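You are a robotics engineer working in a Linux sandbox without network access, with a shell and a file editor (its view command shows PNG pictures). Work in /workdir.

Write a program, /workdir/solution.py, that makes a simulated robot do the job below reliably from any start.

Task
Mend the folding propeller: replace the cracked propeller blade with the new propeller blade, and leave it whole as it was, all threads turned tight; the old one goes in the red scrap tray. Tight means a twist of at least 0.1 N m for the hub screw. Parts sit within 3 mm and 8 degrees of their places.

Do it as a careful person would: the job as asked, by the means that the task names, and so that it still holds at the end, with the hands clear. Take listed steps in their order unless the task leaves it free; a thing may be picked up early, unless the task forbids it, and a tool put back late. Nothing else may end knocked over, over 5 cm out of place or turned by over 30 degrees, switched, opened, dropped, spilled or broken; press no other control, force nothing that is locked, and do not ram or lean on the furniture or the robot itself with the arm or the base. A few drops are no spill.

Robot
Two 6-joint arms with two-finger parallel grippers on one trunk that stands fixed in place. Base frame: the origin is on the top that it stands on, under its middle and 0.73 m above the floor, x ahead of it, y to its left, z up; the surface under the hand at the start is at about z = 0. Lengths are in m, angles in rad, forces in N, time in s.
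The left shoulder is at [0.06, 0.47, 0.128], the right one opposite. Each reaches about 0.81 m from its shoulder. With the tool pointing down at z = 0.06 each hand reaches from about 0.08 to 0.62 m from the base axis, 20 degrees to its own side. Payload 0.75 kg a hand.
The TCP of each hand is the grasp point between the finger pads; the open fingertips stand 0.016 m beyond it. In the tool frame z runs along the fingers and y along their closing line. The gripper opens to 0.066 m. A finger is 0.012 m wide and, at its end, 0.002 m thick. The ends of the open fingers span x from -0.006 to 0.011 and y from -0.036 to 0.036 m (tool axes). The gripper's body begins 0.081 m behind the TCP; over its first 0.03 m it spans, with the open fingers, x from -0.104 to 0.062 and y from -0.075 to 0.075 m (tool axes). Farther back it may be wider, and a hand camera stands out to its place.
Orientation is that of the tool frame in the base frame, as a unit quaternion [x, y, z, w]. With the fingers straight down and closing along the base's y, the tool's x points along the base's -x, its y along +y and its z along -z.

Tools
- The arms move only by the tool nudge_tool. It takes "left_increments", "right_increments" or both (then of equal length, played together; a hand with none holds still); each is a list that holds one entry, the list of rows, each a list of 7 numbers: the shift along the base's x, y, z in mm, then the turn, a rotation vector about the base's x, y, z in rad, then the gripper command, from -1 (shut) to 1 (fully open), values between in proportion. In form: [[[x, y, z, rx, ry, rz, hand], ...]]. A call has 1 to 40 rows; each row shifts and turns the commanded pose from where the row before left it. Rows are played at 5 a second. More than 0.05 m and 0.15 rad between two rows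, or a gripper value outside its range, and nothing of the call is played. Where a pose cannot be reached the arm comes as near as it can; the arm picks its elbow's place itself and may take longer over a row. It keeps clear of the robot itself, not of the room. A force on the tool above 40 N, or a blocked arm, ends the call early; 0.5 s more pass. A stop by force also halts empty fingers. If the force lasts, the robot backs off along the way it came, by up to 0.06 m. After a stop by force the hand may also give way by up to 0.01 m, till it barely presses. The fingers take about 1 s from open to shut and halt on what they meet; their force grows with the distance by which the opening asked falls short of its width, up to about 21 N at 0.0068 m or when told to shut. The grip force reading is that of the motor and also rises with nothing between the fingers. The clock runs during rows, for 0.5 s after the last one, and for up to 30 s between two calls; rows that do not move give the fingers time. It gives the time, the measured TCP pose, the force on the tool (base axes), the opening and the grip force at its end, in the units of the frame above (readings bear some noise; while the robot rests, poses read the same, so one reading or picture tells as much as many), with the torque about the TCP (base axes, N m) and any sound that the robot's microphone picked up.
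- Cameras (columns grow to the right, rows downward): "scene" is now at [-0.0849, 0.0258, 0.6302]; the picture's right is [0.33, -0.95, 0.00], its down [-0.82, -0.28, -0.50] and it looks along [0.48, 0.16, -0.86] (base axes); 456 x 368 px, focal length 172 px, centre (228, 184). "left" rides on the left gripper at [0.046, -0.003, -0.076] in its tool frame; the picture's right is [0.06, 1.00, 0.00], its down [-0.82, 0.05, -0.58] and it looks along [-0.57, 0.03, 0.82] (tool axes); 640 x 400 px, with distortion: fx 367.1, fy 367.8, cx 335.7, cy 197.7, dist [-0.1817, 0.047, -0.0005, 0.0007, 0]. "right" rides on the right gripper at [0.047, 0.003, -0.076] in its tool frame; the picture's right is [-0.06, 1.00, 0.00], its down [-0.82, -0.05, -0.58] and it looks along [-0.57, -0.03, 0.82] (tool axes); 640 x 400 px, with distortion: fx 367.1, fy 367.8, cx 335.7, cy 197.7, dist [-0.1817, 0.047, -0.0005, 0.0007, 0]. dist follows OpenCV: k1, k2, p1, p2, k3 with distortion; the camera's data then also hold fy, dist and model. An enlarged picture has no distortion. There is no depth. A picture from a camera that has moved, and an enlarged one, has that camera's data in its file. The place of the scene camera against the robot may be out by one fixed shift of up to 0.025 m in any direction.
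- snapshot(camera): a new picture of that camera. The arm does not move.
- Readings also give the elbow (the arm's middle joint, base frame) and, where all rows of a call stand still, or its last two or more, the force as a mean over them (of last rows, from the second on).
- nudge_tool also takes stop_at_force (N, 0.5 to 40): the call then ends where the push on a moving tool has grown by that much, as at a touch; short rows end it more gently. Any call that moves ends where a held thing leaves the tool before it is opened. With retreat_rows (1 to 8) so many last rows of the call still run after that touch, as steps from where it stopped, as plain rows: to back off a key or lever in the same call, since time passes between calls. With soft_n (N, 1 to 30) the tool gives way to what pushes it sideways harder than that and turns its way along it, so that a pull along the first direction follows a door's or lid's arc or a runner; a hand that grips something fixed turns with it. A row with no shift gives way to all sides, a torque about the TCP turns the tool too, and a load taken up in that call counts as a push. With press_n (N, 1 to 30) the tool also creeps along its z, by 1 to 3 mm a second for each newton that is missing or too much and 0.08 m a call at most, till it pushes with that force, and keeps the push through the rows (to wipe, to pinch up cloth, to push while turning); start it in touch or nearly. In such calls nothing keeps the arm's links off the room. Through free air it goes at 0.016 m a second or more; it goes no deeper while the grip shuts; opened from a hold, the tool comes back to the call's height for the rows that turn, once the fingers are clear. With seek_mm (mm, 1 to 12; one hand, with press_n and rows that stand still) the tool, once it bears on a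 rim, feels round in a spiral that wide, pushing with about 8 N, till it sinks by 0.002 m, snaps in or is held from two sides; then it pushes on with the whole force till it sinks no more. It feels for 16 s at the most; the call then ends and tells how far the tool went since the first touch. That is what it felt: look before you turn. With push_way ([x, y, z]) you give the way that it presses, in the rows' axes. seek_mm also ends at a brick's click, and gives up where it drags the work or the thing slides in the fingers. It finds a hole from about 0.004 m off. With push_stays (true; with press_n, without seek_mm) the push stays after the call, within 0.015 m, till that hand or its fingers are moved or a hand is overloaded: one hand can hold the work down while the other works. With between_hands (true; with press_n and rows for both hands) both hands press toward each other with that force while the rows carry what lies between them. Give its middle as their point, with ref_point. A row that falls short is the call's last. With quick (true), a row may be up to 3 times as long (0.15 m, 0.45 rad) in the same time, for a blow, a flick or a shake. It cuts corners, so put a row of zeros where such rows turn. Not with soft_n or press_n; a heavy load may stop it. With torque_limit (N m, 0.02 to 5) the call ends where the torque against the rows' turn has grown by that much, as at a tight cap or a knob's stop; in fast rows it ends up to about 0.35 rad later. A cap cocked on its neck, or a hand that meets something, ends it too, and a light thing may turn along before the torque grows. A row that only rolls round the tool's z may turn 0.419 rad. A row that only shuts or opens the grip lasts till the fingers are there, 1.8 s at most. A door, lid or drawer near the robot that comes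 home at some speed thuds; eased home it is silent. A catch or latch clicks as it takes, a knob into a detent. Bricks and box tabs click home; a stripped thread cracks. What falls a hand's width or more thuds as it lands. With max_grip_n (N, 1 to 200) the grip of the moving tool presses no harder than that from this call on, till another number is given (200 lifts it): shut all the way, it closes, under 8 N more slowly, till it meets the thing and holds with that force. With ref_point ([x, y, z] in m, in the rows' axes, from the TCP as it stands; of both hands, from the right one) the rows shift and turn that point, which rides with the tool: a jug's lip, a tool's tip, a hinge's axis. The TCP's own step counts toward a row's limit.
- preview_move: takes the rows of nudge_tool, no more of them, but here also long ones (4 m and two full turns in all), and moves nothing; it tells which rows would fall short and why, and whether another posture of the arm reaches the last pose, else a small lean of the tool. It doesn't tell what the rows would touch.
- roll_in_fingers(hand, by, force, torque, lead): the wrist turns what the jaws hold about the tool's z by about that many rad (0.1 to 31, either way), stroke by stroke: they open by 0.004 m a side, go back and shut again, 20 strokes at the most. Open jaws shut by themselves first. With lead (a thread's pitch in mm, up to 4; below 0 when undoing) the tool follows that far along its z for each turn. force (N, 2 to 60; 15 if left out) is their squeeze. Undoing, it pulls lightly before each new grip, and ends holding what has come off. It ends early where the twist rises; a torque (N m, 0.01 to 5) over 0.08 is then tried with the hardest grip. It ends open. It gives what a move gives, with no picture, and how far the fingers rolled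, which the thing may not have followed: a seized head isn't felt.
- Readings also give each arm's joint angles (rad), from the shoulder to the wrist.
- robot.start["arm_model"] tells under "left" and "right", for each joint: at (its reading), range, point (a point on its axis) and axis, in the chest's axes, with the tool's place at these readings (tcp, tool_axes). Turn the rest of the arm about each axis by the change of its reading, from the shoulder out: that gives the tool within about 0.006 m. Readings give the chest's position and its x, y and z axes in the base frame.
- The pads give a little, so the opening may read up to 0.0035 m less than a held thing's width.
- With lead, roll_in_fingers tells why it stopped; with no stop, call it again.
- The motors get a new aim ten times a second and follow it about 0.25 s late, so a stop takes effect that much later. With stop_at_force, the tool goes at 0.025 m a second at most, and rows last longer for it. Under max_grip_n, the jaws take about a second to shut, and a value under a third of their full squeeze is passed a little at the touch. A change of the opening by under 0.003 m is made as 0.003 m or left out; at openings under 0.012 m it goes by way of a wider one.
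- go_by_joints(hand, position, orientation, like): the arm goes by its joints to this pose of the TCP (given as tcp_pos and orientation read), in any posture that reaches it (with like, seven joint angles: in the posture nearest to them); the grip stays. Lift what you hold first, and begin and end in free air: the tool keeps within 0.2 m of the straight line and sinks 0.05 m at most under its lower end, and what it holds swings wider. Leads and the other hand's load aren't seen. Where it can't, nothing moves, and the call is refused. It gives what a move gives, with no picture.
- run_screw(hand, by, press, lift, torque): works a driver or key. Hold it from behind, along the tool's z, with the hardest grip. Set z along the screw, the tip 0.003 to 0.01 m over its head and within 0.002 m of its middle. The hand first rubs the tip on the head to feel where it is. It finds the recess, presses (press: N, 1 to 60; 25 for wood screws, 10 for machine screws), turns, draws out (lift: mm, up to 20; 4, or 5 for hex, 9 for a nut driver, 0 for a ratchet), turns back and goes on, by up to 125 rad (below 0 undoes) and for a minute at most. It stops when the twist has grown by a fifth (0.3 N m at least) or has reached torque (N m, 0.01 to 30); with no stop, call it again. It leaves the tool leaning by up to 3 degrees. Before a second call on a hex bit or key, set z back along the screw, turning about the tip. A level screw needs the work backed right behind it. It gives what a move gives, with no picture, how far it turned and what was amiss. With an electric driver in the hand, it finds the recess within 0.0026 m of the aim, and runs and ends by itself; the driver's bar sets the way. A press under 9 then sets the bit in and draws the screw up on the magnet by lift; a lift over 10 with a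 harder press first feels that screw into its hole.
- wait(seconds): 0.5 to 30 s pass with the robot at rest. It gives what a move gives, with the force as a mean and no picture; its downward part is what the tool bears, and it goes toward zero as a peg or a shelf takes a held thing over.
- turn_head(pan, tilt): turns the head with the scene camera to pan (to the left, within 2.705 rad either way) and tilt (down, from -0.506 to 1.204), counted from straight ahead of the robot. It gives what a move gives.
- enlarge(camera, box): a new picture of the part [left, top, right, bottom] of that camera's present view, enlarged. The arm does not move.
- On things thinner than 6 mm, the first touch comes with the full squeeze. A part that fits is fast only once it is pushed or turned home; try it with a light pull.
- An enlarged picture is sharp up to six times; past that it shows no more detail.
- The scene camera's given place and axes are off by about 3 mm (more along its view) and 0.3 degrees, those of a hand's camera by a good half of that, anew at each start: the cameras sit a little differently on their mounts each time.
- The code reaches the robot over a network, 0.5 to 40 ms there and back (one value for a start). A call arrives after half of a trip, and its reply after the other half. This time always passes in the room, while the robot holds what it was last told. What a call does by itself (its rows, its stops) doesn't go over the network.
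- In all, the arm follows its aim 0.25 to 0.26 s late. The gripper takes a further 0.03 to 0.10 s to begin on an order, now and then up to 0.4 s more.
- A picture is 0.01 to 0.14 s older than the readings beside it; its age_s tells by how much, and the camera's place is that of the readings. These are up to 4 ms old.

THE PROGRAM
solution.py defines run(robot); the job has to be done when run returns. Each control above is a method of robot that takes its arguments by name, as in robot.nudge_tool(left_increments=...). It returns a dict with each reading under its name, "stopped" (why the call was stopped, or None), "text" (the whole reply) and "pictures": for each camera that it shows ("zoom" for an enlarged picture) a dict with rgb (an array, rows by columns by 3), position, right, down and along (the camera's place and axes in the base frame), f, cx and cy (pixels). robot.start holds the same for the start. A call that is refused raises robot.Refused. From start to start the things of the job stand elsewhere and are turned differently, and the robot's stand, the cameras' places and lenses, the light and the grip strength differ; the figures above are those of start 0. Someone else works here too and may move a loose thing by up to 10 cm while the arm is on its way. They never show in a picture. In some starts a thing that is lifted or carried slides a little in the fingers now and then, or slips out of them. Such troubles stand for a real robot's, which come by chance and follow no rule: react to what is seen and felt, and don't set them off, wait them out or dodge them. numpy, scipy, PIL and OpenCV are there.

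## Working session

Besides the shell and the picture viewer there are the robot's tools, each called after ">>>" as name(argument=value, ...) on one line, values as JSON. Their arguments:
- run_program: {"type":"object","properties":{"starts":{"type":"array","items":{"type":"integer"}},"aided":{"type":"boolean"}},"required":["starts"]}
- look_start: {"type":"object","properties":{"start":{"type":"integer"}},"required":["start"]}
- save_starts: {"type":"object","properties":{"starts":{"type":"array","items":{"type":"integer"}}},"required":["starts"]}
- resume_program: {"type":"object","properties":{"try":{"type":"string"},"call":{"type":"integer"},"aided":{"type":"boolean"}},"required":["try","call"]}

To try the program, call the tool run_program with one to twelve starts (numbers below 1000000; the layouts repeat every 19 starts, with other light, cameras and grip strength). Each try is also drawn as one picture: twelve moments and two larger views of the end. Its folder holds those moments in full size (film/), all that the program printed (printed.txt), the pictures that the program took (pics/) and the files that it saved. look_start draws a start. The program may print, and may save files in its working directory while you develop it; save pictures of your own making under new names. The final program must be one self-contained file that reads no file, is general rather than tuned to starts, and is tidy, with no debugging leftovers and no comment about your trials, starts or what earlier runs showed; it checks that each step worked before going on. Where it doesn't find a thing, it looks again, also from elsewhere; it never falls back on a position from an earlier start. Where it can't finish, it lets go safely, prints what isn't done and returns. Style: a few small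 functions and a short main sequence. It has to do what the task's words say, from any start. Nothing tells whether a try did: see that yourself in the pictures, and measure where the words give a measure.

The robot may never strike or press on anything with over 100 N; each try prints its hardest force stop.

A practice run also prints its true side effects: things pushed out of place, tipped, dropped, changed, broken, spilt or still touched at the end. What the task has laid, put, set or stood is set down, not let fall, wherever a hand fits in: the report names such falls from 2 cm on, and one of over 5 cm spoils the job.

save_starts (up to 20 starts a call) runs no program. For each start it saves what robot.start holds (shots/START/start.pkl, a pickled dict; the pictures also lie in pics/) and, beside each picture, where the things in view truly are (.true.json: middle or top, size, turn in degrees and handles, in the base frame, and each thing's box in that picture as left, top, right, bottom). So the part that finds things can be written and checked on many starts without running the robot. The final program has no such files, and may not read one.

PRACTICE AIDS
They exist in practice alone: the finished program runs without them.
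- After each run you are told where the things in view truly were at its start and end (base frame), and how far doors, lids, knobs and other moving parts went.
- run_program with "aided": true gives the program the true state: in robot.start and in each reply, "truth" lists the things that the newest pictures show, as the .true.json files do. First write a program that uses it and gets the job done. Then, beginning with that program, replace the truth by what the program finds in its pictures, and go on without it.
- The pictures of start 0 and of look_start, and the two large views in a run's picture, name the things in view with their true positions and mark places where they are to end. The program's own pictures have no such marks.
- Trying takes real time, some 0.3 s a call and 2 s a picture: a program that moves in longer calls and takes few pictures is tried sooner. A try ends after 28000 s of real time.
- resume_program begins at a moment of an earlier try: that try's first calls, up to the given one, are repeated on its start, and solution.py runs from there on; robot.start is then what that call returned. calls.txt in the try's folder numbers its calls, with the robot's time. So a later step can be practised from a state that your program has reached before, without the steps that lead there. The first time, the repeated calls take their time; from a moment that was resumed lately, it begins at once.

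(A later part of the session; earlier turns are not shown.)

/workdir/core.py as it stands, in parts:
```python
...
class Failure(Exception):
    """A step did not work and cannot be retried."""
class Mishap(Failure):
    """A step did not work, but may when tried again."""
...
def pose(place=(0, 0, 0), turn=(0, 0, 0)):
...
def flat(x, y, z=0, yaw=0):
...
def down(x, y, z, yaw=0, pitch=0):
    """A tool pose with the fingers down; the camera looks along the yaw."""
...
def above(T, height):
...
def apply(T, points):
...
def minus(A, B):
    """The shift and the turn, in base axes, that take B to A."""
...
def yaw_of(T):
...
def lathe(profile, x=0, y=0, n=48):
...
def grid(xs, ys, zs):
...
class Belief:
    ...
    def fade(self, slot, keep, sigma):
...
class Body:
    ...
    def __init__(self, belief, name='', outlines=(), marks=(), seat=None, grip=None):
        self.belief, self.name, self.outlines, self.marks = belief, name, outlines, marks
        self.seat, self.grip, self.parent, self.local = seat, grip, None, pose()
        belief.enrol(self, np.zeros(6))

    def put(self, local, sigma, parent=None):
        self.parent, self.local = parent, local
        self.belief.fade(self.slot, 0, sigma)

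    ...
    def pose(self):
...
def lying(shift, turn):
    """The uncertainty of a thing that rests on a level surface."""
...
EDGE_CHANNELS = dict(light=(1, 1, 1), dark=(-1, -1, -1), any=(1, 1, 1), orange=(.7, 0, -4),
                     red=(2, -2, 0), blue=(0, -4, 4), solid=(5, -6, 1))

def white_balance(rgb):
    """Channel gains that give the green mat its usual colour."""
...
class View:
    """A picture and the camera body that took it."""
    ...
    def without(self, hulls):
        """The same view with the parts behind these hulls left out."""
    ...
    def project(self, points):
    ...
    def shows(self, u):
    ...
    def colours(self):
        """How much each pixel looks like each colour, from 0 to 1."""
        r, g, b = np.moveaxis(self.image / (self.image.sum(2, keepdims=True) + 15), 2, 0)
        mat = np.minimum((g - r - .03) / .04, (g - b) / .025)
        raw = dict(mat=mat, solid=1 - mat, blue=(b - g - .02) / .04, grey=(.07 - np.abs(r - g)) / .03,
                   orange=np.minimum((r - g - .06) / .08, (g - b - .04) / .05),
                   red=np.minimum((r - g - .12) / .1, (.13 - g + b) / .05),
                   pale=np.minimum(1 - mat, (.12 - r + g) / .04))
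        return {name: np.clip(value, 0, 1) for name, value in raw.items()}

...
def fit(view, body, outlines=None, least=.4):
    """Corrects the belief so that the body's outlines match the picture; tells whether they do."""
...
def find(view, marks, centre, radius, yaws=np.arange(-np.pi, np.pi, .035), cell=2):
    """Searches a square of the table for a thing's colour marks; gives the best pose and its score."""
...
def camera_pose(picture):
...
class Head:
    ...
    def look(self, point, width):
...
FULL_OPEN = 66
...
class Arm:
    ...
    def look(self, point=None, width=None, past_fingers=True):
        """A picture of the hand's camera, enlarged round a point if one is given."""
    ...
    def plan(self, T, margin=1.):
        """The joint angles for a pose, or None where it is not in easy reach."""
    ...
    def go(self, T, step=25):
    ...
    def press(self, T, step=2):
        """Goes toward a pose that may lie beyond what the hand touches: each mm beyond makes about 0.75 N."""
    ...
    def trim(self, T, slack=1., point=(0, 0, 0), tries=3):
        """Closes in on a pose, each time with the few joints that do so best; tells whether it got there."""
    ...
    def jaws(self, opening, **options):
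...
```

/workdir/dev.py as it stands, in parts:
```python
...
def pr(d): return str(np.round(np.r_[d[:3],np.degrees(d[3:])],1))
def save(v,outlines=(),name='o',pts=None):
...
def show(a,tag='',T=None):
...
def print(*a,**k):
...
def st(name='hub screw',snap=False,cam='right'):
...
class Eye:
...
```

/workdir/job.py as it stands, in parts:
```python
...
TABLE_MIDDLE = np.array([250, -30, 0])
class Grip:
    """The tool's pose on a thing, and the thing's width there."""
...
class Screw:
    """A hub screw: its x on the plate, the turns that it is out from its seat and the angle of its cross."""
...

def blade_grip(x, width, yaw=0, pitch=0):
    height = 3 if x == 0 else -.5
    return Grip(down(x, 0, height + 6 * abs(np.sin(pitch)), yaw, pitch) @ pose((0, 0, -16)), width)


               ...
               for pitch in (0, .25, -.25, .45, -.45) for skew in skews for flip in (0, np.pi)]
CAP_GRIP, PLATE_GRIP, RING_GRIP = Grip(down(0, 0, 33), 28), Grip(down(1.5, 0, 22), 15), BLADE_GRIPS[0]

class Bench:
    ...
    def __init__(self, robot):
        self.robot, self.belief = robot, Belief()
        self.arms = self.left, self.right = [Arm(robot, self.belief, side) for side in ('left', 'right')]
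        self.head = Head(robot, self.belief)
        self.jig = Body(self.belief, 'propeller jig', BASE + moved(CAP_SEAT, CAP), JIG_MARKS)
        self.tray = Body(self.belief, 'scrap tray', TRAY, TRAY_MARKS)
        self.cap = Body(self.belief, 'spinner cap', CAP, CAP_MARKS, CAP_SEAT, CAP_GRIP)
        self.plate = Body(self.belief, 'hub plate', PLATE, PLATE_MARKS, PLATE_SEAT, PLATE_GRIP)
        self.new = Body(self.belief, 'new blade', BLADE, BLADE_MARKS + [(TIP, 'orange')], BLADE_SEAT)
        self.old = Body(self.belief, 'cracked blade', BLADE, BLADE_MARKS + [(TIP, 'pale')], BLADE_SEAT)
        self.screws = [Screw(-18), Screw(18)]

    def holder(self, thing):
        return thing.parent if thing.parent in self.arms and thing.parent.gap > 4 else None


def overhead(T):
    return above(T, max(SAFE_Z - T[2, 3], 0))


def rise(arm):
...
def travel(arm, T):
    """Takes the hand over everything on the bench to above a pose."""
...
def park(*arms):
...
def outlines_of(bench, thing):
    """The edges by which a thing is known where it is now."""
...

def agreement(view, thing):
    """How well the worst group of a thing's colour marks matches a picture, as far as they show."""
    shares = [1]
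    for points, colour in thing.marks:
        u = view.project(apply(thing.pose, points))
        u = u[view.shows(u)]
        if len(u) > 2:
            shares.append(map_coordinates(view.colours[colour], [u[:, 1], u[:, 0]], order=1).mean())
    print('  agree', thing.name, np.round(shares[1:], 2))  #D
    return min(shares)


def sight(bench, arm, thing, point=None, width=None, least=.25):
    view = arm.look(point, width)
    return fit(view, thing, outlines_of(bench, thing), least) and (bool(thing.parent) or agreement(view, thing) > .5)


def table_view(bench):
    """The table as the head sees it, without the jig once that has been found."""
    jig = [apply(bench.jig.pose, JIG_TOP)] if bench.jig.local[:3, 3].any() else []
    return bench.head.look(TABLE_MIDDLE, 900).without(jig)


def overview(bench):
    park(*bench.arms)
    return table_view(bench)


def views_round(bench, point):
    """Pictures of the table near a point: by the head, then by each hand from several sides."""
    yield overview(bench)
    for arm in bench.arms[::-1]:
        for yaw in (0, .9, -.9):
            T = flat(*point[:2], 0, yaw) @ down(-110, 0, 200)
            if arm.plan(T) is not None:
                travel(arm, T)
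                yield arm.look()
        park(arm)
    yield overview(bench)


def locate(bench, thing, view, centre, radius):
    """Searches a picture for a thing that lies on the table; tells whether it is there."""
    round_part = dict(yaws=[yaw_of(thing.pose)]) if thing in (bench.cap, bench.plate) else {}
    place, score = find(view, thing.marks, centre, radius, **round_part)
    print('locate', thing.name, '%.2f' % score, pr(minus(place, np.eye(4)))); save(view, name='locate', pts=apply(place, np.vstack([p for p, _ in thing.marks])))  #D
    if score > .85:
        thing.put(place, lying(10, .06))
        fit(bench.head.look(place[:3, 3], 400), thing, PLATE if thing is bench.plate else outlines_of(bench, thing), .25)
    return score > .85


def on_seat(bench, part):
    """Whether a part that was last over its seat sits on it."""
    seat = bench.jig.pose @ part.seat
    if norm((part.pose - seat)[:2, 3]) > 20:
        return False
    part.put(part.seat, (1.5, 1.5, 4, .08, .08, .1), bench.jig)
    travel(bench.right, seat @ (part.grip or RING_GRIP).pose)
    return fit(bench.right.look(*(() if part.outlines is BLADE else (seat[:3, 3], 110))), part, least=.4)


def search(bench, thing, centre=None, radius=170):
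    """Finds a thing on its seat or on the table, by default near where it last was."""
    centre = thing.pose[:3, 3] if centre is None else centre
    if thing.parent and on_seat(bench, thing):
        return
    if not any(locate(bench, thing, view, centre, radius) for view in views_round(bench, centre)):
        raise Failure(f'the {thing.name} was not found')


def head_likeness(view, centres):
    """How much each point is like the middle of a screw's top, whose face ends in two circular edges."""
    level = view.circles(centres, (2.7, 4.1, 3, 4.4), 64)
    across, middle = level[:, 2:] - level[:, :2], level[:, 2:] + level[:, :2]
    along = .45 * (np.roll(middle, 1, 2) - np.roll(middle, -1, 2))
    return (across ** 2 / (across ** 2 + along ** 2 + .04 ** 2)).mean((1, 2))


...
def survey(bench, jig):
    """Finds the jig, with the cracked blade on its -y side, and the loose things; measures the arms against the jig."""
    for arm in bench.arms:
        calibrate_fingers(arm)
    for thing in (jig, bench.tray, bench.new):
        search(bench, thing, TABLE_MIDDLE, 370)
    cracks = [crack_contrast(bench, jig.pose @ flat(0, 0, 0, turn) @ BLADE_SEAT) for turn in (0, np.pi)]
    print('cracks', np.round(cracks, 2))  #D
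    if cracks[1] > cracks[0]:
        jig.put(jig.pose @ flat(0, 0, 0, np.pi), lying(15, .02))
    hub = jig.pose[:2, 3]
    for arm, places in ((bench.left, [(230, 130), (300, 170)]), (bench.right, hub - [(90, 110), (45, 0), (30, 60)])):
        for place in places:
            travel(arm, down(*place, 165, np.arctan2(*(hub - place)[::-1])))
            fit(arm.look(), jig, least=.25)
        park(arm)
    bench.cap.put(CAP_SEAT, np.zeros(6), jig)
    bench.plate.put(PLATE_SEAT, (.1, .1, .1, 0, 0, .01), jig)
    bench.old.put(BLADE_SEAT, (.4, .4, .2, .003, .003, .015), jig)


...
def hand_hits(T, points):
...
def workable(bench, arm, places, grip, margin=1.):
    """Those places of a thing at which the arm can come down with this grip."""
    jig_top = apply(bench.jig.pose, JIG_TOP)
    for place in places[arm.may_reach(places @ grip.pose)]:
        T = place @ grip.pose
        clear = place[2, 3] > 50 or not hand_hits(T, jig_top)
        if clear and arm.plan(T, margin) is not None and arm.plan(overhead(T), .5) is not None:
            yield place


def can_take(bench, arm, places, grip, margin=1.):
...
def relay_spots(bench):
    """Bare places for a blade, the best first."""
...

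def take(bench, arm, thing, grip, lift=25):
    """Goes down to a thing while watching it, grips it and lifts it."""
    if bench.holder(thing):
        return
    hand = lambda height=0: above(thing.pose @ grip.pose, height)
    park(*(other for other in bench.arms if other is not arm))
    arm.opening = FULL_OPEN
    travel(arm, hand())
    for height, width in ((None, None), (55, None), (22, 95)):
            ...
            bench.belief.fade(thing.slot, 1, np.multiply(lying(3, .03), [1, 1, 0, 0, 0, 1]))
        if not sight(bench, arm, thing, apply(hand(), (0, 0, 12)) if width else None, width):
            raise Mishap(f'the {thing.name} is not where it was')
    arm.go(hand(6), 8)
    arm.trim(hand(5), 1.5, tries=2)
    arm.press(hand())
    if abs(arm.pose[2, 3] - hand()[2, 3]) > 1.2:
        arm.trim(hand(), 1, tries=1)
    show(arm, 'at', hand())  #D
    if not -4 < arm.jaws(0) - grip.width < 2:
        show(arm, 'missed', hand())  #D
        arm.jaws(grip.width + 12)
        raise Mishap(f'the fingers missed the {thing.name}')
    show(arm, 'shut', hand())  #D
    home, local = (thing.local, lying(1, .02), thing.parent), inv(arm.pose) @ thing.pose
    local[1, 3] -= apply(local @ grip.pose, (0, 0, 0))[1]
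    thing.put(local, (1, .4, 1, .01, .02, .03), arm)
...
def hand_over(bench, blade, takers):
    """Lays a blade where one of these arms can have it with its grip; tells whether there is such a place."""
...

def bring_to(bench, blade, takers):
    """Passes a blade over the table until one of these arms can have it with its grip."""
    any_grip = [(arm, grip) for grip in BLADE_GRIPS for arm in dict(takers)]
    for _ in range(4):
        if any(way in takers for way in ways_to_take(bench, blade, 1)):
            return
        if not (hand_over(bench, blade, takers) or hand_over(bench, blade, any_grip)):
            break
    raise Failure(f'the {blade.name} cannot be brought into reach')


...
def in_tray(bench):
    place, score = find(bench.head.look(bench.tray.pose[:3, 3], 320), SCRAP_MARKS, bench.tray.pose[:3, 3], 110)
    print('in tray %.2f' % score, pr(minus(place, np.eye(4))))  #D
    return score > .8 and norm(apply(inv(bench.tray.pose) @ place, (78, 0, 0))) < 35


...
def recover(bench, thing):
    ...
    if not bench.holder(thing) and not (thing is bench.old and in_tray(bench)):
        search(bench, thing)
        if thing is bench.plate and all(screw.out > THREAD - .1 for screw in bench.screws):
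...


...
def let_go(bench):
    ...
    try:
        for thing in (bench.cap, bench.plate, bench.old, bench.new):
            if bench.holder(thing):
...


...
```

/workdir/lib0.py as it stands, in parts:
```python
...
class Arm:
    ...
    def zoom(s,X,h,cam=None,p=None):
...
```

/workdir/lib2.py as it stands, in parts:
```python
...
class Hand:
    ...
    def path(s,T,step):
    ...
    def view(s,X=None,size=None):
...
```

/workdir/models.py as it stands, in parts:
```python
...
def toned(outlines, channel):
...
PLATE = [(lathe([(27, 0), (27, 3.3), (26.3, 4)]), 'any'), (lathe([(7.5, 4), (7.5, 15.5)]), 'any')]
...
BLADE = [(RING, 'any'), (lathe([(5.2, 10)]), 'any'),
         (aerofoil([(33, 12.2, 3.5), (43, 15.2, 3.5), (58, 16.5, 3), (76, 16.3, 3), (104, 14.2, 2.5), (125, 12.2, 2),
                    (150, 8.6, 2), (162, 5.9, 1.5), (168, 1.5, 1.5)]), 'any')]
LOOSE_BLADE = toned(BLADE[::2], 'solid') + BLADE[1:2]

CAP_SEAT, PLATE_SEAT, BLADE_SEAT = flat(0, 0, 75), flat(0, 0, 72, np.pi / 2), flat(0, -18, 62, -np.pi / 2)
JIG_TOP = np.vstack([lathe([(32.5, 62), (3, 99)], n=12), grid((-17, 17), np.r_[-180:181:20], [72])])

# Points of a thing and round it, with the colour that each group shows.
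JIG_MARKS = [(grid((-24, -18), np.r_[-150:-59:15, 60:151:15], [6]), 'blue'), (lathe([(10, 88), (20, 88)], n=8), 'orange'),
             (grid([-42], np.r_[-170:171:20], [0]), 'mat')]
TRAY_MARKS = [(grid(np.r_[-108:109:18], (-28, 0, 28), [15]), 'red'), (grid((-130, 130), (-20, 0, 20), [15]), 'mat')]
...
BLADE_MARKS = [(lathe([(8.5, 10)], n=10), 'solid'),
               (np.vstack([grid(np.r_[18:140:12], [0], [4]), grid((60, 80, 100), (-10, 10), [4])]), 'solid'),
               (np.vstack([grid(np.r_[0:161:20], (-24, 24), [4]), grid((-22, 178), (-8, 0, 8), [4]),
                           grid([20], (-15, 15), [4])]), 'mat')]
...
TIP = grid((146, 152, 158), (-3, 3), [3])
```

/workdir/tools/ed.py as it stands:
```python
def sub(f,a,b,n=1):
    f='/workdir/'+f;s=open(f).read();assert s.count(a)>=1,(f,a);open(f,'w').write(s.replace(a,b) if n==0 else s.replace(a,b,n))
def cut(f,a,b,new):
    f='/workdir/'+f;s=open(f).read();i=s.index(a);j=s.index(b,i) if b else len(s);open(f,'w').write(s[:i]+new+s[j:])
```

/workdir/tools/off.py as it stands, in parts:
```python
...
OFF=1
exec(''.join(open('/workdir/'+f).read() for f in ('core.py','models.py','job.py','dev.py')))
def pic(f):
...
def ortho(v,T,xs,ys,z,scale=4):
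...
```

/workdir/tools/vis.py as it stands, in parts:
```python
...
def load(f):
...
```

View /tmp/a.png

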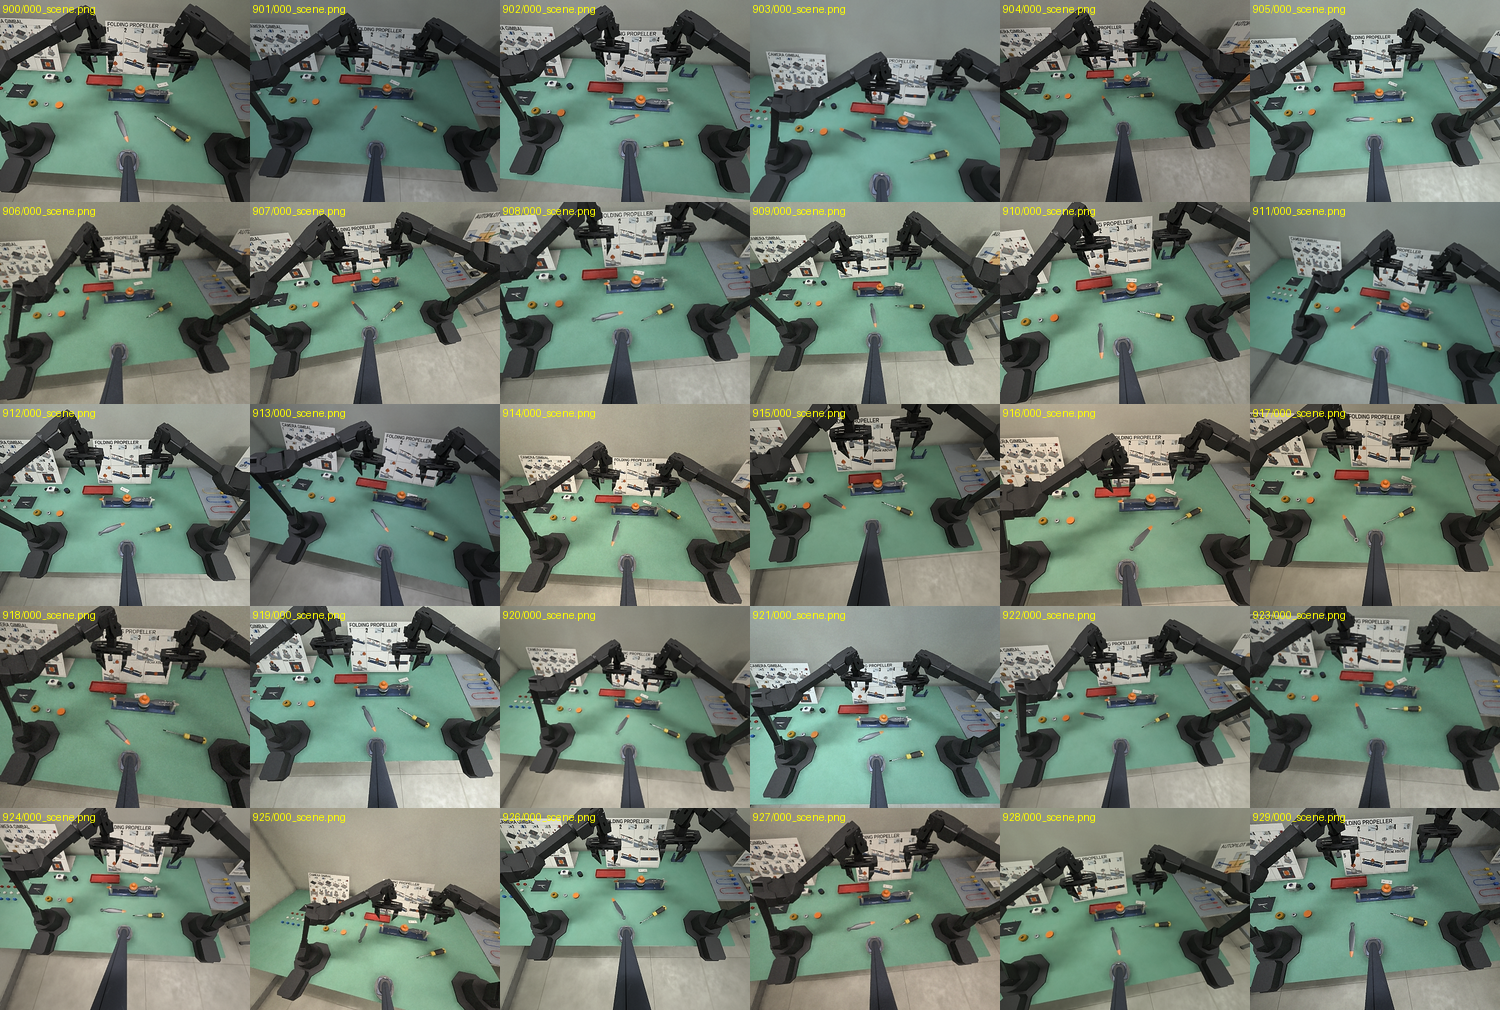

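```bash
cd /workdir/tools && cat > cset.py <<'EOF'
from off import *
L=pickle.load(open('/workdir/layouts.pkl','rb'))
def scenes():
    seen=set()
    for d in sorted(glob.glob('/workdir/runs/08[4-9]_start*')):
        s=int(d.split('start')[1]);z=sorted(glob.glob(d+'/pics/*zoom.png'));w=sorted(glob.glob(d+'/pics/*_scene.png'))
        z=[f for f in z if json.load(open(f[:-4]+'.json'))['position'][2]>.45]
        if s in seen or not z or len(w)<2: continue
        seen.add(s);p=pic(z[0]);yield 'run',s,View(p,Eye(camera_pose(p)),white_balance(pic(w[1])['rgb']))
    for d in sorted(glob.glob('/workdir/shots/*')):
        p=pic(d+'/pics/000_scene.png');yield 'shot',int(d.split('/')[-1]),View(p,Eye(camera_pose(p)),white_balance(p['rgb']))
def hands():
    for d in sorted(glob.glob('/workdir/shots/*')):
        for side in('left','right'):
            p=pic(d+'/pics/000_%s.png'%side);yield side,int(d.split('/')[-1]),View(p,Eye(camera_pose(p)),white_balance(p['rgb']))
def true_new(s):
    x,y,a=L[s%19]['new'];return flat(x*1e3,y*1e3,0,np.radians(a))@pose((-78,0,0))
def true_hub(s): return flat(*np.array(L[s%19].get('hub',(.255,-.05)))*1e3)
def chroma(v,P):
    u=v.project(P);u=u[v.shows(u)]
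    c=np.stack([map_coordinates(v.image[...,i],[u[:,1],u[:,0]],order=1) for i in range(3)],1);return c,c/(c.sum(1,keepdims=True)+15)
EOF
cat > /tmp/s.py <<'EOF'
import sys;sys.path.insert(0,'/workdir/tools')
from cset import *
import itertools
R={}
for kind,s,v in itertools.chain(scenes(),hands()):
    T=true_new(s);k=kind if kind in('run','shot') else 'hand'
    P,sc=find(v,BLADE_MARKS[:3],T[:2,3],36,yaws=yaw_of(T)+np.arange(-.12,.13,.03))
    if sc>.9:
        for n,pts in(('body',BLADE_MARKS[1][0]),('ring',BLADE_MARKS[0][0]),('tip',TIP),('mat',BLADE_MARKS[2][0])):
            c,q=chroma(v,apply(P,pts))
            if len(c)>3: R.setdefault((k,n),[]).append(np.r_[np.median(q[:,1]-q[:,0]),np.median(q[:,2]-q[:,1]),np.median(q[:,0]-q[:,2]),np.median(c.sum(1))/np.median(chroma(v,apply(P,BLADE_MARKS[2][0]))[0].sum(1))])
    H=true_hub(s);P,sc=find(v,JIG_MARKS,H[:2,3],36,yaws=np.arange(-.1,.11,.03))
    if sc>.8:
        R.setdefault((k,'jigscore'),[]).append([sc]*4)
        for n,pts in(('base',JIG_MARKS[0][0]),('cap',JIG_MARKS[1][0]),('paletip',apply(BLADE_SEAT,TIP)+(0,0,2))):
            c,q=chroma(v,apply(P,pts))
            if len(c)>3: R.setdefault((k,n),[]).append(np.r_[np.median(q[:,1]-q[:,0]),np.median(q[:,2]-q[:,1]),np.median(q[:,0]-q[:,2]),np.median(c.sum(1))/np.median(chroma(v,apply(P,JIG_MARKS[2][0]))[0].sum(1))])
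for k,a in sorted(R.items(),key=lambda x:x[0][::-1]):
    a=np.array(a);builtins.print('%-22s'%str(k),len(a),*['%s %.3f %.3f %.3f |'%(n,*np.percentile(a[:,i],[0,50,100])) for i,n in enumerate(('g-r','b-g','r-b','lev'))])
EOF
python3 /tmp/s.py
```

```text
('hand', 'base')       50 g-r 0.022 0.034 0.053 | b-g 0.072 0.090 0.102 | r-b -0.146 -0.127 -0.096 | lev 0.629 0.744 1.016 |
('run', 'base')        21 g-r 0.042 0.048 0.058 | b-g 0.086 0.099 0.104 | r-b -0.158 -0.147 -0.141 | lev 0.718 0.740 0.766 |
('shot', 'base')       59 g-r 0.043 0.051 0.062 | b-g 0.060 0.078 0.094 | r-b -0.152 -0.135 -0.118 | lev 0.569 0.679 0.768 |
('hand', 'body')       1 g-r 0.006 0.006 0.006 | b-g 0.008 0.008 0.008 | r-b -0.015 -0.015 -0.015 | lev 0.777 0.777 0.777 |
('run', 'body')        21 g-r -0.007 0.003 0.009 | b-g 0.001 0.011 0.016 | r-b -0.021 -0.010 -0.002 | lev 0.639 0.702 1.038 |
('shot', 'body')       36 g-r -0.007 0.000 0.011 | b-g -0.014 0.007 0.017 | r-b -0.022 -0.013 -0.001 | lev 0.584 0.746 1.094 |
('hand', 'cap')        50 g-r -0.280 -0.262 -0.179 | b-g -0.190 -0.173 -0.124 | r-b 0.303 0.433 0.460 | lev 0.810 0.997 1.445 |
('run', 'cap')         21 g-r -0.269 -0.251 -0.165 | b-g -0.180 -0.164 -0.153 | r-b 0.319 0.415 0.438 | lev 0.922 0.972 1.011 |
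('shot', 'cap')        59 g-r -0.257 -0.230 -0.153 | b-g -0.162 -0.148 -0.134 | r-b 0.288 0.378 0.406 | lev 0.935 1.010 1.416 |
('hand', 'jigscore')   50 g-r 0.808 0.949 1.000 | b-g 0.808 0.949 1.000 | r-b 0.808 0.949 1.000 | lev 0.808 0.949 1.000 |
('run', 'jigscore')    21 g-r 0.968 0.998 1.000 | b-g 0.968 0.998 1.000 | r-b 0.968 0.998 1.000 | lev 0.968 0.998 1.000 |
('shot', 'jigscore')   59 g-r 0.915 0.979 0.999 | b-g 0.915 0.979 0.999 | r-b 0.915 0.979 0.999 | lev 0.915 0.979 0.999 |
('hand', 'mat')        1 g-r 0.099 0.099 0.099 | b-g -0.054 -0.054 -0.054 | r-b -0.043 -0.043 -0.043 | lev 1.000 1.000 1.000 |
('run', 'mat')         21 g-r 0.089 0.095 0.099 | b-g -0.057 -0.052 -0.046 | r-b -0.046 -0.043 -0.037 | lev 1.000 1.000 1.000 |
('shot', 'mat')        36 g-r 0.088 0.092 0.097 | b-g -0.057 -0.049 -0.044 | r-b -0.049 -0.042 -0.037 | lev 1.000 1.000 1.000 |
('hand', 'paletip')    29 g-r -0.033 -0.022 0.072 | b-g -0.050 -0.032 -0.025 | r-b -0.022 0.052 0.070 | lev 0.267 1.007 2.067 |
('run', 'paletip')     21 g-r -0.020 -0.004 0.014 | b-g -0.038 -0.031 -0.025 | r-b 0.023 0.040 0.049 | lev 1.172 1.304 1.388 |
('shot', 'paletip')    59 g-r -0.008 0.014 0.045 | b-g -0.051 -0.040 -0.025 | r-b 0.001 0.024 0.041 | lev 0.762 1.056 1.897 |
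('hand', 'ring')       1 g-r 0.009 0.009 0.009 | b-g 0.003 0.003 0.003 | r-b -0.012 -0.012 -0.012 | lev 0.663 0.663 0.663 |
('run', 'ring')        21 g-r -0.005 0.010 0.023 | b-g -0.002 0.005 0.010 | r-b -0.023 -0.016 0.002 | lev 0.563 0.702 1.121 |
('shot', 'ring')       36 g-r 0.006 0.029 0.040 | b-g -0.015 -0.009 0.008 | r-b -0.029 -0.020 -0.006 | lev 0.558 0.768 1.080 |
('hand', 'tip')        1 g-r 0.035 0.035 0.035 | b-g -0.072 -0.072 -0.072 | r-b 0.037 0.037 0.037 | lev 1.191 1.191 1.191 |
('run', 'tip')         21 g-r -0.254 -0.204 -0.038 | b-g -0.178 -0.137 -0.060 | r-b 0.098 0.341 0.432 | lev 0.946 1.041 1.160 |
('shot', 'tip')        36 g-r -0.204 -0.144 0.097 | b-g -0.147 -0.104 -0.048 | r-b -0.046 0.255 0.339 | lev 0.857 1.007 1.280 |
```

```bash
cd /workdir && grep -n -i 'short\|text' lib1.py lib2.py core_v1.py | head; grep -rhoi '.\{60\}short.\{120\}' runs/*/printed.txt runs/*/log.txt | sort | uniq -c | sort -rn | head -8; grep -n "" runs/089_start10/calls.txt | sed -n '300,318p' | tr '\n' ';'
```

```text
      1 t hand would fall short', 'pictures'] right hand would fall short: row 2 (row 2: the arm would meet the robot's body; short by 0.035 m and 0.0 rad; no clear posture reaches the last pos
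      1 t hand would fall short', 'pictures'] right hand would fall short: row 1, 2 (row 1: the arm would meet the robot's body; short by 0.007 m and 0.035 rad; no clear posture reaches the las
      1 t hand would fall short', 'pictures'] right hand would fall short: row 1, 2 (row 1: joint 6 at its end (1 is at the shoulder); short by 0.042 m and 0.332 rad; no clear posture reaches t
      1 t hand would fall short', 'pictures'] right hand would fall short: row 1, 2 (row 1: joint 6 at its end (1 is at the shoulder); short by 0.03 m and 0.297 rad; another posture of the arm 
300:300 402.7 s nudge_tool;301:301 411.3 s nudge_tool;302:302 413.0 s nudge_tool;303:303 414.1 s wait;304:304 414.1 s snapshot;305:305 415.9 s nudge_tool;306:306 417.0 s wait;307:307 417.0 s snapshot;308:308 418.5 s nudge_tool;309:309 419.5 s wait;310:310 419.5 s enlarge;311:311 420.4 s nudge_tool;312:312 424.0 s nudge_tool;313:313 425.1 s nudge_tool;314:314 426.9 s nudge_tool;315:315 426.9 s snapshot;316:316 428.9 s nudge_tool;317:317 428.9 s snapshot;318:318 430.3 s nudge_tool;
```

```bash
cd /workdir && for r in 084_start15 086_start21; do echo "-- $r"; grep -B3 -A2 -E '!!.*(left|leav|slip)' runs/$r/log.txt | grep -v '^  fit' | cut -c1-330 | head -14; done; grep -h '!!' runs/08[46]_start*/log.txt | sed -E 's/t[0-9.]+ //; s/[0-9.]+/N/g' | sort | uniq -c; python3 tools/turns.py 086
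```

```text
-- 084_start15
at r t696 [ 0.6 -2.   0.5 -0.2  0.1  0. ] F [-2.6 -7.5 -1.9] gap 36.0  
shut r t697 [ 0.6 -1.8  1.  -0.2  0.1  0. ] F [ -3.5 -11.1  -0.1] gap 23.4  
up r t699 [-0.  -0.6 -0.5 -0.2  0.2 -0. ] F [-0.1  1.4 -1.3] gap 23.4  
  !! right t701.3 stopped in row 7 (right hand): the held thing left the tool; the commanded pose is now the measured one thud
Trying again: the new blade has left the fingers
  TRUTH ('cracked', [(420, 119, 9, -90, 0)]) ('blade', [(305, -4, 67, 90, 0), (217, -27, 5, -77, 0), (420, 119, 9, -90, 0)]) ('hub plate', [(436, -462, 8, -92, 0)]) ('hub screw', []) ('spinner', [(416, -353, 18, -90, 0)]) ('red scrap', [(420, 120, 11, -90, 0)])
-- 086_start21
at r t555 [ 0.6 -0.4  0.6  0.1 -0.2  0. ] F [-0.4  0.6 -1.4] gap 36.0  
shut r t556 [ 0.4 -0.9  0.9 -0.1 -0.2  0.1] F [-3.7 -6.4  0.3] gap 23.2  
up r t558 [-0.2 -0.2 -1.4 -0.2  0.1 -0. ] F [ 1.9  3.1 -2.2] gap 23.2  
  !! right t563.8 stopped in row 15 (right hand): the held thing left the tool; the commanded pose is now the measured one 
Trying again: the right arm was held up on its way: stopped in row 15 (right hand): the held thing left the tool; the commanded pose is now the measured one
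  TRUTH ('cracked', [(401, -168, 12, -20, 1)]) ('blade', [(355, 46, 67, 90, 0), (185, 82, 5, 171, 0), (401, -168, 12, -20, 1)]) ('hub plate', [(226, -139, 8, -90, 0)]) ('hub screw', [(227, -121, 8, 76, 0)]) ('spinner', [(428, -390, 18, -102, 0)]) ('red scrap', [(470, 170, 11, -90, 0)])
     14   !! right  pop
      9   !! right  snap
     17   !! right stopped in row N (right hand): the held thing left the tool; the commanded pose is now the measured one 
      1   !! right stopped in row N (right hand): the held thing left the tool; the commanded pose is now the measured one thud
21 -1 -18 n 38 out 6.48 true 6.47 herr -0.6 0.0 0.2 ang 3 L 0.64 step 59..63 
21 -1 18 n 44 out 6.46 true 6.45 herr -1.5 -0.6 1.2 ang 4 L 0.56 step 51..54 
22 -1 -18 n 38 out 6.50 true 6.49 herr -0.8 0.0 0.3 ang 2 L 0.62 step 59..63 
22 -1 18 n 51 out 6.39 true 6.39 herr -0.6 0.4 1.2 ang 2 L 0.61 step 43..46 
22 1 -18 n 41 out -0.27 true -0.26 herr -0.6 0.7 1.4 ang 2 L 0.85 step 59..64 [59, -3, -44, -39, -76, -84, -90, -94]
22 1 18 n 50 out -0.09 true -0.09 herr 0.2 0.5 0.7 ang 4 L 0.56 step 45..50 [126, 79, 33, -14, -31, -33, -32, -32]
24 -1 -18 n 38 out 6.44 true 6.44 herr -0.8 -0.0 0.4 ang 3 L 0.60 step 58..63 
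24 -1 18 n 46 out 6.37 true 6.36 herr -1.5 -0.3 1.0 ang 2 L 0.61 step 48..51 
25 -1 -18 n 37 out 6.38 true 6.38 herr -0.8 -0.0 0.3 ang 3 L 0.62 step 60..64 
25 -1 18 n 48 out 6.41 true 6.42 herr -1.5 -0.3 1.1 ang 2 L 0.63 step 46..52 
25 1 -18 n 40 out -0.39 true -0.39 herr -0.3 0.5 1.6 ang 2 L 0.75 step 59..67 [110, 49, -13, -69, -118, -132, -136, -140]
25 1 18 n 48 out -0.17 true -0.16 herr 0.0 0.3 0.4 ang 4 L 0.56 step 47..55 [121, 68, 20, -7, -49, -57, -57, -57]
26 -1 -18 n 38 out 6.44 true 6.44 herr -0.6 0.1 0.4 ang 2 L 0.61 step 59..63 
26 -1 18 n 41 out 6.43 true 6.43 herr -0.9 0.7 1.5 ang 6 L 0.59 step 54..59 
26 1 -18 n 40 out -0.23 true -0.23 herr -0.0 0.5 1.4 ang 2 L 0.85 step 60..66 [120, 58, -3, -43, -63, -73, -78, -81]
26 1 18 n 42 out -0.20 true -0.20 herr -0.4 -0.1 0.1 ang 3 L 0.58 step 15..63 [127, 69, 10, -43, -66, -74, -73, -73]
27 -1 -18 n 38 out 6.47 true 6.48 herr -0.5 -0.0 0.3 ang 2 L 0.65 step 59..63 
27 -1 18 n 39 out 6.39 true 6.40 herr -1.0 0.4 1.1 ang 2 L 0.65 step 57..66 
27 1 -18 n 41 out -0.21 true -0.21 herr 0.3 0.9 1.6 ang 2 L 0.82 step 58..66 [60, -5, -51, -51, -68, -71, -74, -76]
27 1 18 n 41 out -0.16 true -0.16 herr -0.5 -0.3 -0.0 ang 3 L 0.55 step 59..65 [98, 34, -6, -13, -59, -59, -59, -59]
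28 -1 -18 n 38 out 6.48 true 6.49 herr -0.3 -0.0 0.2 ang 2 L 0.65 step 59..63 
28 -1 18 n 55 out 6.43 true 6.43 herr -0.6 0.2 1.0 ang 2 L 0.58 step 38..45 
28 1 -18 n 39 out -0.20 true -0.19 herr -0.2 0.6 1.4 ang 3 L 0.84 step 60..65 [163, 100, 36, -26, -55, -62, -65, -67]
28 1 18 n 52 out -0.10 true -0.10 herr -0.1 0.1 0.4 ang 3 L 0.58 step 41..50 [122, 78, 32, -11, -37, -37, -37, -37]
29 -1 -18 n 38 out 6.48 true 6.49 herr -0.5 -0.0 0.3 ang 1 L 0.62 step 58..64 
29 -1 18 n 45 out 6.39 true 6.39 herr -0.2 0.8 1.3 ang 3 L 0.58 step 49..53 
29 1 -18 n 42 out -0.52 true -0.27 herr -0.3 0.5 1.5 ang 33 L 0.43 step 60..68 [-17, -66, -82, -83, -82, -88, -98, -98]
29 1 18 n 46 out -0.24 true -0.25 herr -0.0 0.3 0.5 ang 3 L 0.59 step 51..61 [25, 5, -46, -46, -90, -90, -91, -91]
```

```bash
cd /workdir && cp job.py job_v3.py && cp core.py core_v3.py && cp models.py models_v3.py && cd tools && cat > /tmp/e1.py <<'EOF'
import sys;sys.path.insert(0,'/workdir/tools')
from ed import *
cut('core.py',"        mat = np.minimum((g - r - .03)","        return {name: np.clip(value",
"""        slate = (.06 - np.hypot(g - r, b - g - .01)) / .025
        orange = np.minimum((r - g - .06) / .08, (g - b - .04) / .05)
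        mat = np.minimum((g - r - .03) / .04, (g - b) / .025)
        raw = dict(mat=mat, slate=slate, not_slate=1 - slate, orange=orange, not_orange=1 - orange,
                   blue=(b - g - .02) / .04, grey=(.07 - np.abs(r - g)) / .03, warm=(r - b - .05) / .06,
                   red=np.minimum((r - g - .12) / .1, (.13 - g + b) / .05),
                   pale=np.minimum(1 - mat, (.14 - r + b) / .06))
""")
sub('core.py',"solid=(5, -6, 1))","solid=(5, -6, 1), slate=(8, -4, -4))")
sub('models.py',"toned(BLADE[::2], 'solid')","toned(BLADE[::2], 'slate')")
cut('models.py',"JIG_TOP =","\n\n# Points","""UPRIGHTS = [lathe([(32.5, 6), (32.5, 35), (32.5, 62), (3, 99)], n=12)] + [
    grid((-17, 0, 17), (152 * side, 164 * side), (6, 40, 72)) for side in (-1, 1)]
BLADE_BOX = grid(np.r_[0:169:21], (-17, 17), (0, 10))""")
sub('models.py',"with the colour that each group shows.","with the colour that each group shows; the last group lies round it.")
cut('models.py',"CAP_MARKS","SCRAP_MARKS","""CAP_MARKS = [(lathe([(10, 10), (20, 10)], n=12), 'orange'), (lathe([(42, 0)], n=16), 'not_orange')]
PLATE_MARKS = [(lathe([(10, 4), (22, 4)], n=12), 'grey'), (lathe([(34, 2)], n=16), 'mat')]
BLADE_MARKS = [(lathe([(8.5, 10)], n=10), 'slate'),
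               (np.vstack([grid(np.r_[18:140:12], [0], [4]), grid((60, 80, 100), (-10, 10), [4])]), 'slate'),
               (np.vstack([grid(np.r_[0:161:20], (-24, 24), [4]), grid((-22, 178), (-8, 0, 8), [4]),
                           grid([20], (-15, 15), [4])]), 'not_slate')]
""")
sub('job.py',"BLADE_MARKS + [(TIP, 'orange')]","[(TIP, 'warm')] + BLADE_MARKS")
sub('job.py',"BLADE_MARKS + [(TIP, 'pale')]","[(TIP, 'pale')] + BLADE_MARKS")
cut('job.py',"def blade_grip","CAP_GRIP, PLATE","""def blade_grip(x, height, width, yaw, pitch):
    return Grip(down(x, 0, height + 6 * abs(np.sin(pitch)), yaw, pitch) @ pose((0, 0, -16)), width)


BLADE_GRIPS = [blade_grip(0, 3, 24, flip + skew, pitch)
               for pitch in (0, .25, -.25, .45, -.45) for skew in (0, .35, -.35) for flip in (0, np.pi)]
EDGE_GRIPS = [blade_grip(104, -2.5, 28, flip, pitch) for pitch in (0, .25, .45, -.25, .6, -.45) for flip in (0, np.pi)]
""")
sub('job.py',"""        self.screws = [Screw(-18), Screw(18)]
""","""        self.screws = [Screw(-18), Screw(18)]
        for thing in (self.jig, self.tray, self.new):
            thing.local = pose(TABLE_MIDDLE)

    def uprights(self):
        \"\"\"What stands up from the jig's base, as convex hulls; nothing before the jig has been found.\"\"\"
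        seats = [flat(0, 0, 0, np.pi) @ BLADE_SEAT] + [BLADE_SEAT] * (self.jig in (self.old.parent, self.new.parent))
        hulls = UPRIGHTS + [apply(seat, BLADE_BOX) for seat in seats]
        return [apply(self.jig.pose, hull) for hull in hulls if self.jig.found]
""")
sub('core.py',"self.seat, self.grip, self.parent, self.local = seat, grip, None, pose()","self.seat, self.grip, self.parent, self.local, self.found = seat, grip, None, pose(), False")
sub('core.py',"self.parent, self.local = parent, local\n","self.parent, self.local, self.found = parent, local, True\n")
cut('job.py',"def agreement","def sight",'''def colour_share(view, points, colour):
    """The share of these points, as far as they show, that have a colour."""
    u = view.project(points)
    u = u[view.shows(u)]
    return map_coordinates(view.colours[colour], [u[:, 1], u[:, 0]], order=1).mean() if len(u) > 2 else 1


def agreement(view, thing):
    """How well the worst group of a thing's colour marks matches a picture."""
    print('  agree', thing.name, np.round([colour_share(view, apply(thing.pose, points), colour) for points, colour in thing.marks], 2))  #D
    return min(colour_share(view, apply(thing.pose, points), colour) for points, colour in thing.marks)


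''')
cut('job.py',"def table_view","def on_seat",'''def table_view(bench):
    return bench.head.look(TABLE_MIDDLE, 900).without(bench.uprights())


def overview(bench):
    park(*bench.arms)
    return table_view(bench)


def views_round(bench, point):
    """Pictures of the table near a point: by the head, then by each hand from several sides."""
    yield overview(bench)
    for arm in bench.arms[::-1]:
        for yaw in (0, 1.2, -1.2, 2.4, -2.4):
            T = flat(*point[:2], 0, yaw) @ down(-40, 0, 220)
            if arm.plan(T) is not None and not any(arm is thing.parent for thing in bench.parts):
                arm.opening = FULL_OPEN
                travel(arm, T)
                yield arm.look().without(bench.uprights())
        park(arm)
    yield overview(bench)


def locate(bench, thing, view, radius):
    """Searches a picture for a thing that lies on the mat or on something low; tells whether it is there."""
    round_part = dict(yaws=[yaw_of(thing.pose)]) if thing in (bench.cap, bench.plate) else {}
    place, score = find(view, thing.marks, thing.pose[:2, 3], radius, **round_part)
    print('locate', thing.name, '%.2f' % score, pr(minus(place, np.eye(4))), 'mat %.2f' % colour_share(view, apply(place, thing.marks[-1][0]), 'mat')); save(view, name='locate', pts=apply(place, np.vstack([p for p, _ in thing.marks])))  #D
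    if score > .85:
        propped = thing in bench.parts and colour_share(view, apply(place, thing.marks[-1][0]), 'mat') < .85
        thing.put(place, (10, 10, 8, .08, .08, .06) if propped else lying(10, .06))
        fit(bench.head.look(place[:3, 3], 400), thing, PLATE if thing is bench.plate else outlines_of(bench, thing), .25)
    return score > .85


''')
sub('job.py',"""        self.screws = [Screw(-18), Screw(18)]
""","""        self.parts, self.screws = [self.cap, self.plate, self.old, self.new], [Screw(-18), Screw(18)]
""")
cut('job.py',"def search(","def head_likeness",'''def search(bench, thing):
    """Finds a thing on its seat or on the table, round where it last was."""
    radius = 170 if thing.found and thing.outlines is not BLADE else 370
    if thing.parent and on_seat(bench, thing):
        return
    if not any(locate(bench, thing, view, radius) for view in views_round(bench, thing.pose[:3, 3])):
        raise Failure(f'the {thing.name} was not found')


''')
sub('job.py',"search(bench, thing, TABLE_MIDDLE, 370)","search(bench, thing)")
sub('job.py',"jig_top = apply(bench.jig.pose, JIG_TOP)","uprights = np.vstack(bench.uprights())")
sub('job.py',"hand_hits(T, jig_top)","hand_hits(T, uprights)")
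cut('job.py',"def take(","    show(arm, 'at'",'''def approach(bench, arm, thing, grip):
    """Goes down to a thing while watching it, until the open fingers stand round it."""
    hand = lambda height=0: above(thing.pose @ grip.pose, height)
    park(*(other for other in bench.arms if other is not arm))
    arm.opening = FULL_OPEN
    travel(arm, hand())
    for height, width in ((None, None), (55, None), (22, 95)):
        if height:
            arm.opening = grip.width + (12 if width else 30)
            arm.go(hand(height))
        if not thing.parent:
            bench.belief.fade(thing.slot, 1, np.multiply(lying(3, .03), [1, 1, 0, 0, 0, 1]))
        if not sight(bench, arm, thing, apply(hand(), (0, 0, 12)) if width else None, width):
            raise Mishap(f'the {thing.name} is not where it was')
    arm.go(hand(6), 8)
    arm.trim(hand(5), 1.5, tries=2)
    arm.press(hand())


def take(bench, arm, thing, grip, lift=25):
    """Grips a thing and lifts it."""
    if bench.holder(thing):
        return
    approach(bench, arm, thing, grip)
    hand = lambda: thing.pose @ grip.pose
    if abs(arm.pose[2, 3] - hand()[2, 3]) > 1.2:
        arm.trim(hand(), 1, tries=1)
''')
sub('job.py','''def bring_to(''','''def shift_on_edge(bench, blade, side=1):
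    """Moves a blade by its aerofoil, which stands up on its edge in the squeeze; tells whether an arm can.

    Tipped toward its y side the blade lies as before, tipped the other way it is turned over.
    """
    spots = relay_spots(bench) @ pose(turn=(-.35 * side, 0, 0))
    for grip, arm in product(EDGE_GRIPS, bench.arms):
        if can_take(bench, arm, blade.pose[None], grip) and can_take(bench, arm, spots, grip, 2):
            spot = next(workable(bench, arm, spots, grip, 2))
            print('on edge', blade.name, arm.side, EDGE_GRIPS.index(grip), 'to', pr(minus(spot, np.eye(4))), side)  #D
            approach(bench, arm, blade, grip)
            arm.jaws(0)
            arm.press(above(blade.pose @ grip.pose, 12))
            arm.jaws(0)
            show(arm, 'edge', blade.pose @ grip.pose); print(st('blade', True, arm.side))  #D
            arm.go(above(arm.pose, 20), 4)
            travel(arm, spot @ grip.pose)
            arm.go(above(spot @ grip.pose, 30))
            arm.press(above(spot @ grip.pose, 13), 4)
            show(arm, 'edge down', spot @ grip.pose); print(st('blade', True, arm.side))  #D
            arm.jaws(arm.gap + 13)
            for sweep in (7, 40):
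                arm.go(above(pose(side * sweep * spot[:3, 1] * [1, 1, 0]) @ spot @ grip.pose, 23), 3)
            search(bench, blade)
            return True
    return False


def bring_to(''')
sub('job.py',"""    for _ in range(4):
        if any(way in takers""","""    for _ in range(7):
        if any(way in takers""")
sub('job.py',"or hand_over(bench, blade, any_grip)):","or hand_over(bench, blade, any_grip) or shift_on_edge(bench, blade)):")
sub('job.py',"for thing in (bench.cap, bench.plate, bench.old, bench.new):","for thing in bench.parts:")
EOF
python3 /tmp/e1.py && cat > /tmp/s.py <<'EOF'
import sys;sys.path.insert(0,'/workdir/tools')
from cset import *
out=[]
for kind,s,v in scenes():
    if kind!='run': continue
    T=true_new(s);H=find(v,JIG_MARKS,true_hub(s)[:2,3],36,yaws=np.arange(-.1,.11,.03))[0]
    hulls=[apply(H,h) for h in UPRIGHTS+[apply(q,BLADE_BOX) for q in (flat(0,0,0,np.pi)@BLADE_SEAT,BLADE_SEAT)]];v=v.without(hulls)
    P,sc=find(v,[(TIP,'warm')]+BLADE_MARKS,TABLE_MIDDLE,370)
    Q,s2=find(v,[(TIP,'pale')]+BLADE_MARKS,TABLE_MIDDLE,370)
    w=v.without([apply(P,BLADE_BOX*[1.1,1.3,1])]);R,s3=find(w,[(TIP,'warm')]+BLADE_MARKS,TABLE_MIDDLE,370);R2,s4=find(w,[(TIP,'pale')]+BLADE_MARKS,TABLE_MIDDLE,370)
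    builtins.print(s,'%.2f err %.0f mat %.2f | old: %.2f %s| masked %.2f %s %.2f %s'%(sc,norm((P-T)[:2,3]),colour_share(v,apply(P,BLADE_MARKS[-1][0]),'mat'),s2,Q[:2,3],s3,R[:2,3],s4,R2[:2,3]),flush=True)
EOF
time python3 /tmp/s.py
```

```text
0 0.98 err 18 mat 1.00 | old: 0.86 [502.  50.]| masked 0.87 [614. 232.] 0.86 [502.  50.]
1 0.95 err 5 mat 1.00 | old: 0.86 [562. 116.]| masked 0.80 [618.  46.] 0.86 [562. 116.]
15 0.98 err 8 mat 1.00 | old: 0.84 [496. -70.]| masked 0.86 [620.  96.] 0.84 [496. -70.]
3 0.98 err 14 mat 1.00 | old: 0.86 [ 422. -184.]| masked 0.81 [524. 158.] 0.86 [ 422. -184.]
4 0.98 err 5 mat 1.00 | old: 0.86 [ 544. -190.]| masked 0.81 [620. -10.] 0.86 [ 544. -190.]
9 0.98 err 8 mat 1.00 | old: 0.86 [430. -70.]| masked 0.87 [544. 206.] 0.86 [430. -70.]
21 0.96 err 10 mat 1.00 | old: 0.86 [536. -46.]| masked 0.82 [612.  42.] 0.86 [536. -46.]
22 0.98 err 10 mat 1.00 | old: 0.86 [428.  80.]| masked 0.81 [518. -20.] 0.86 [428.  80.]
24 0.99 err 17 mat 1.00 | old: 0.86 [ 498. -218.]| masked 0.85 [594. 200.] 0.86 [ 498. -218.]
25 0.98 err 12 mat 1.00 | old: 0.86 [482. -34.]| masked 0.87 [590. 250.] 0.86 [482. -34.]
26 0.88 err 23 mat 1.00 | old: 0.91 [230.  56.]| masked 0.82 [616.  72.] 0.86 [ 532. -104.]
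27 0.98 err 12 mat 1.00 | old: 0.87 [560. 170.]| masked 0.81 [ 124. -390.] 0.87 [560. 170.]
28 0.98 err 10 mat 1.00 | old: 0.86 [434.  16.]| masked 0.87 [560. 192.] 0.86 [434.  16.]
29 0.98 err 15 mat 1.00 | old: 0.86 [ 488. -260.]| masked 0.86 [592. 154.] 0.86 [ 488. -260.]
10 0.98 err 10 mat 1.00 | old: 0.86 [500. -14.]| masked 0.86 [614. 154.] 0.86 [500. -14.]
13 0.97 err 14 mat 1.00 | old: 0.86 [ 540. -148.]| masked 0.81 [606.  30.] 0.86 [ 540. -148.]
18 0.98 err 12 mat 1.00 | old: 0.86 [498. -20.]| masked 0.85 [604. 148.] 0.86 [498. -20.]
32 0.98 err 16 mat 1.00 | old: 0.86 [ 550. -298.]| masked 0.81 [620.  20.] 0.86 [ 550. -298.]
37 0.97 err 3 mat 1.00 | old: 0.85 [504. -18.]| masked 0.85 [608. 158.] 0.85 [504. -18.]
43 0.98 err 11 mat 1.00 | old: 0.86 [510. -76.]| masked 0.85 [604. 186.] 0.86 [510. -76.]
5 0.98 err 10 mat 1.00 | old: 0.86 [494.  26.]| masked 0.85 [586. 198.] 0.86 [494.  26.]
real	0m48.240s
user	0m46.765s
sys	0m1.386s
```

```bash
cd /workdir/tools && cat > /tmp/s2.py <<'EOF'
import sys;sys.path.insert(0,'/workdir/tools')
from cset import *
ims=[]
for kind,s,v in scenes():
    if kind=='run' and s in(26,18,37,1,21):
        T=true_new(s);P,sc=find(v,BLADE_MARKS,T[:2,3],36,yaws=yaw_of(T)+np.arange(-.12,.13,.03));ims.append(ortho(v,P,(-25,185),(-28,28),4,3))
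        c,q=chroma(v,apply(P,grid(np.r_[140:166:4],[0],[3])));builtins.print(s,(q[:,0]-q[:,2]).round(2),c[3].round())
    if kind!='run':break
cv2.imwrite('/tmp/a.png',np.vstack(ims))
EOF
python3 /tmp/s2.py
```

```text
1 [0.13 0.15 0.17 0.18 0.19 0.19 0.1 ] [240. 186. 136.]
21 [0.27 0.26 0.24 0.23 0.21 0.18 0.05] [223. 149. 111.]
26 [0.06 0.07 0.07 0.07 0.08 0.08 0.03] [252. 235. 202.]
18 [0.22 0.21 0.19 0.17 0.16 0.13 0.02] [232. 185. 133.]
37 [0.32 0.33 0.31 0.28 0.26 0.23 0.11] [250. 160. 102.]
```

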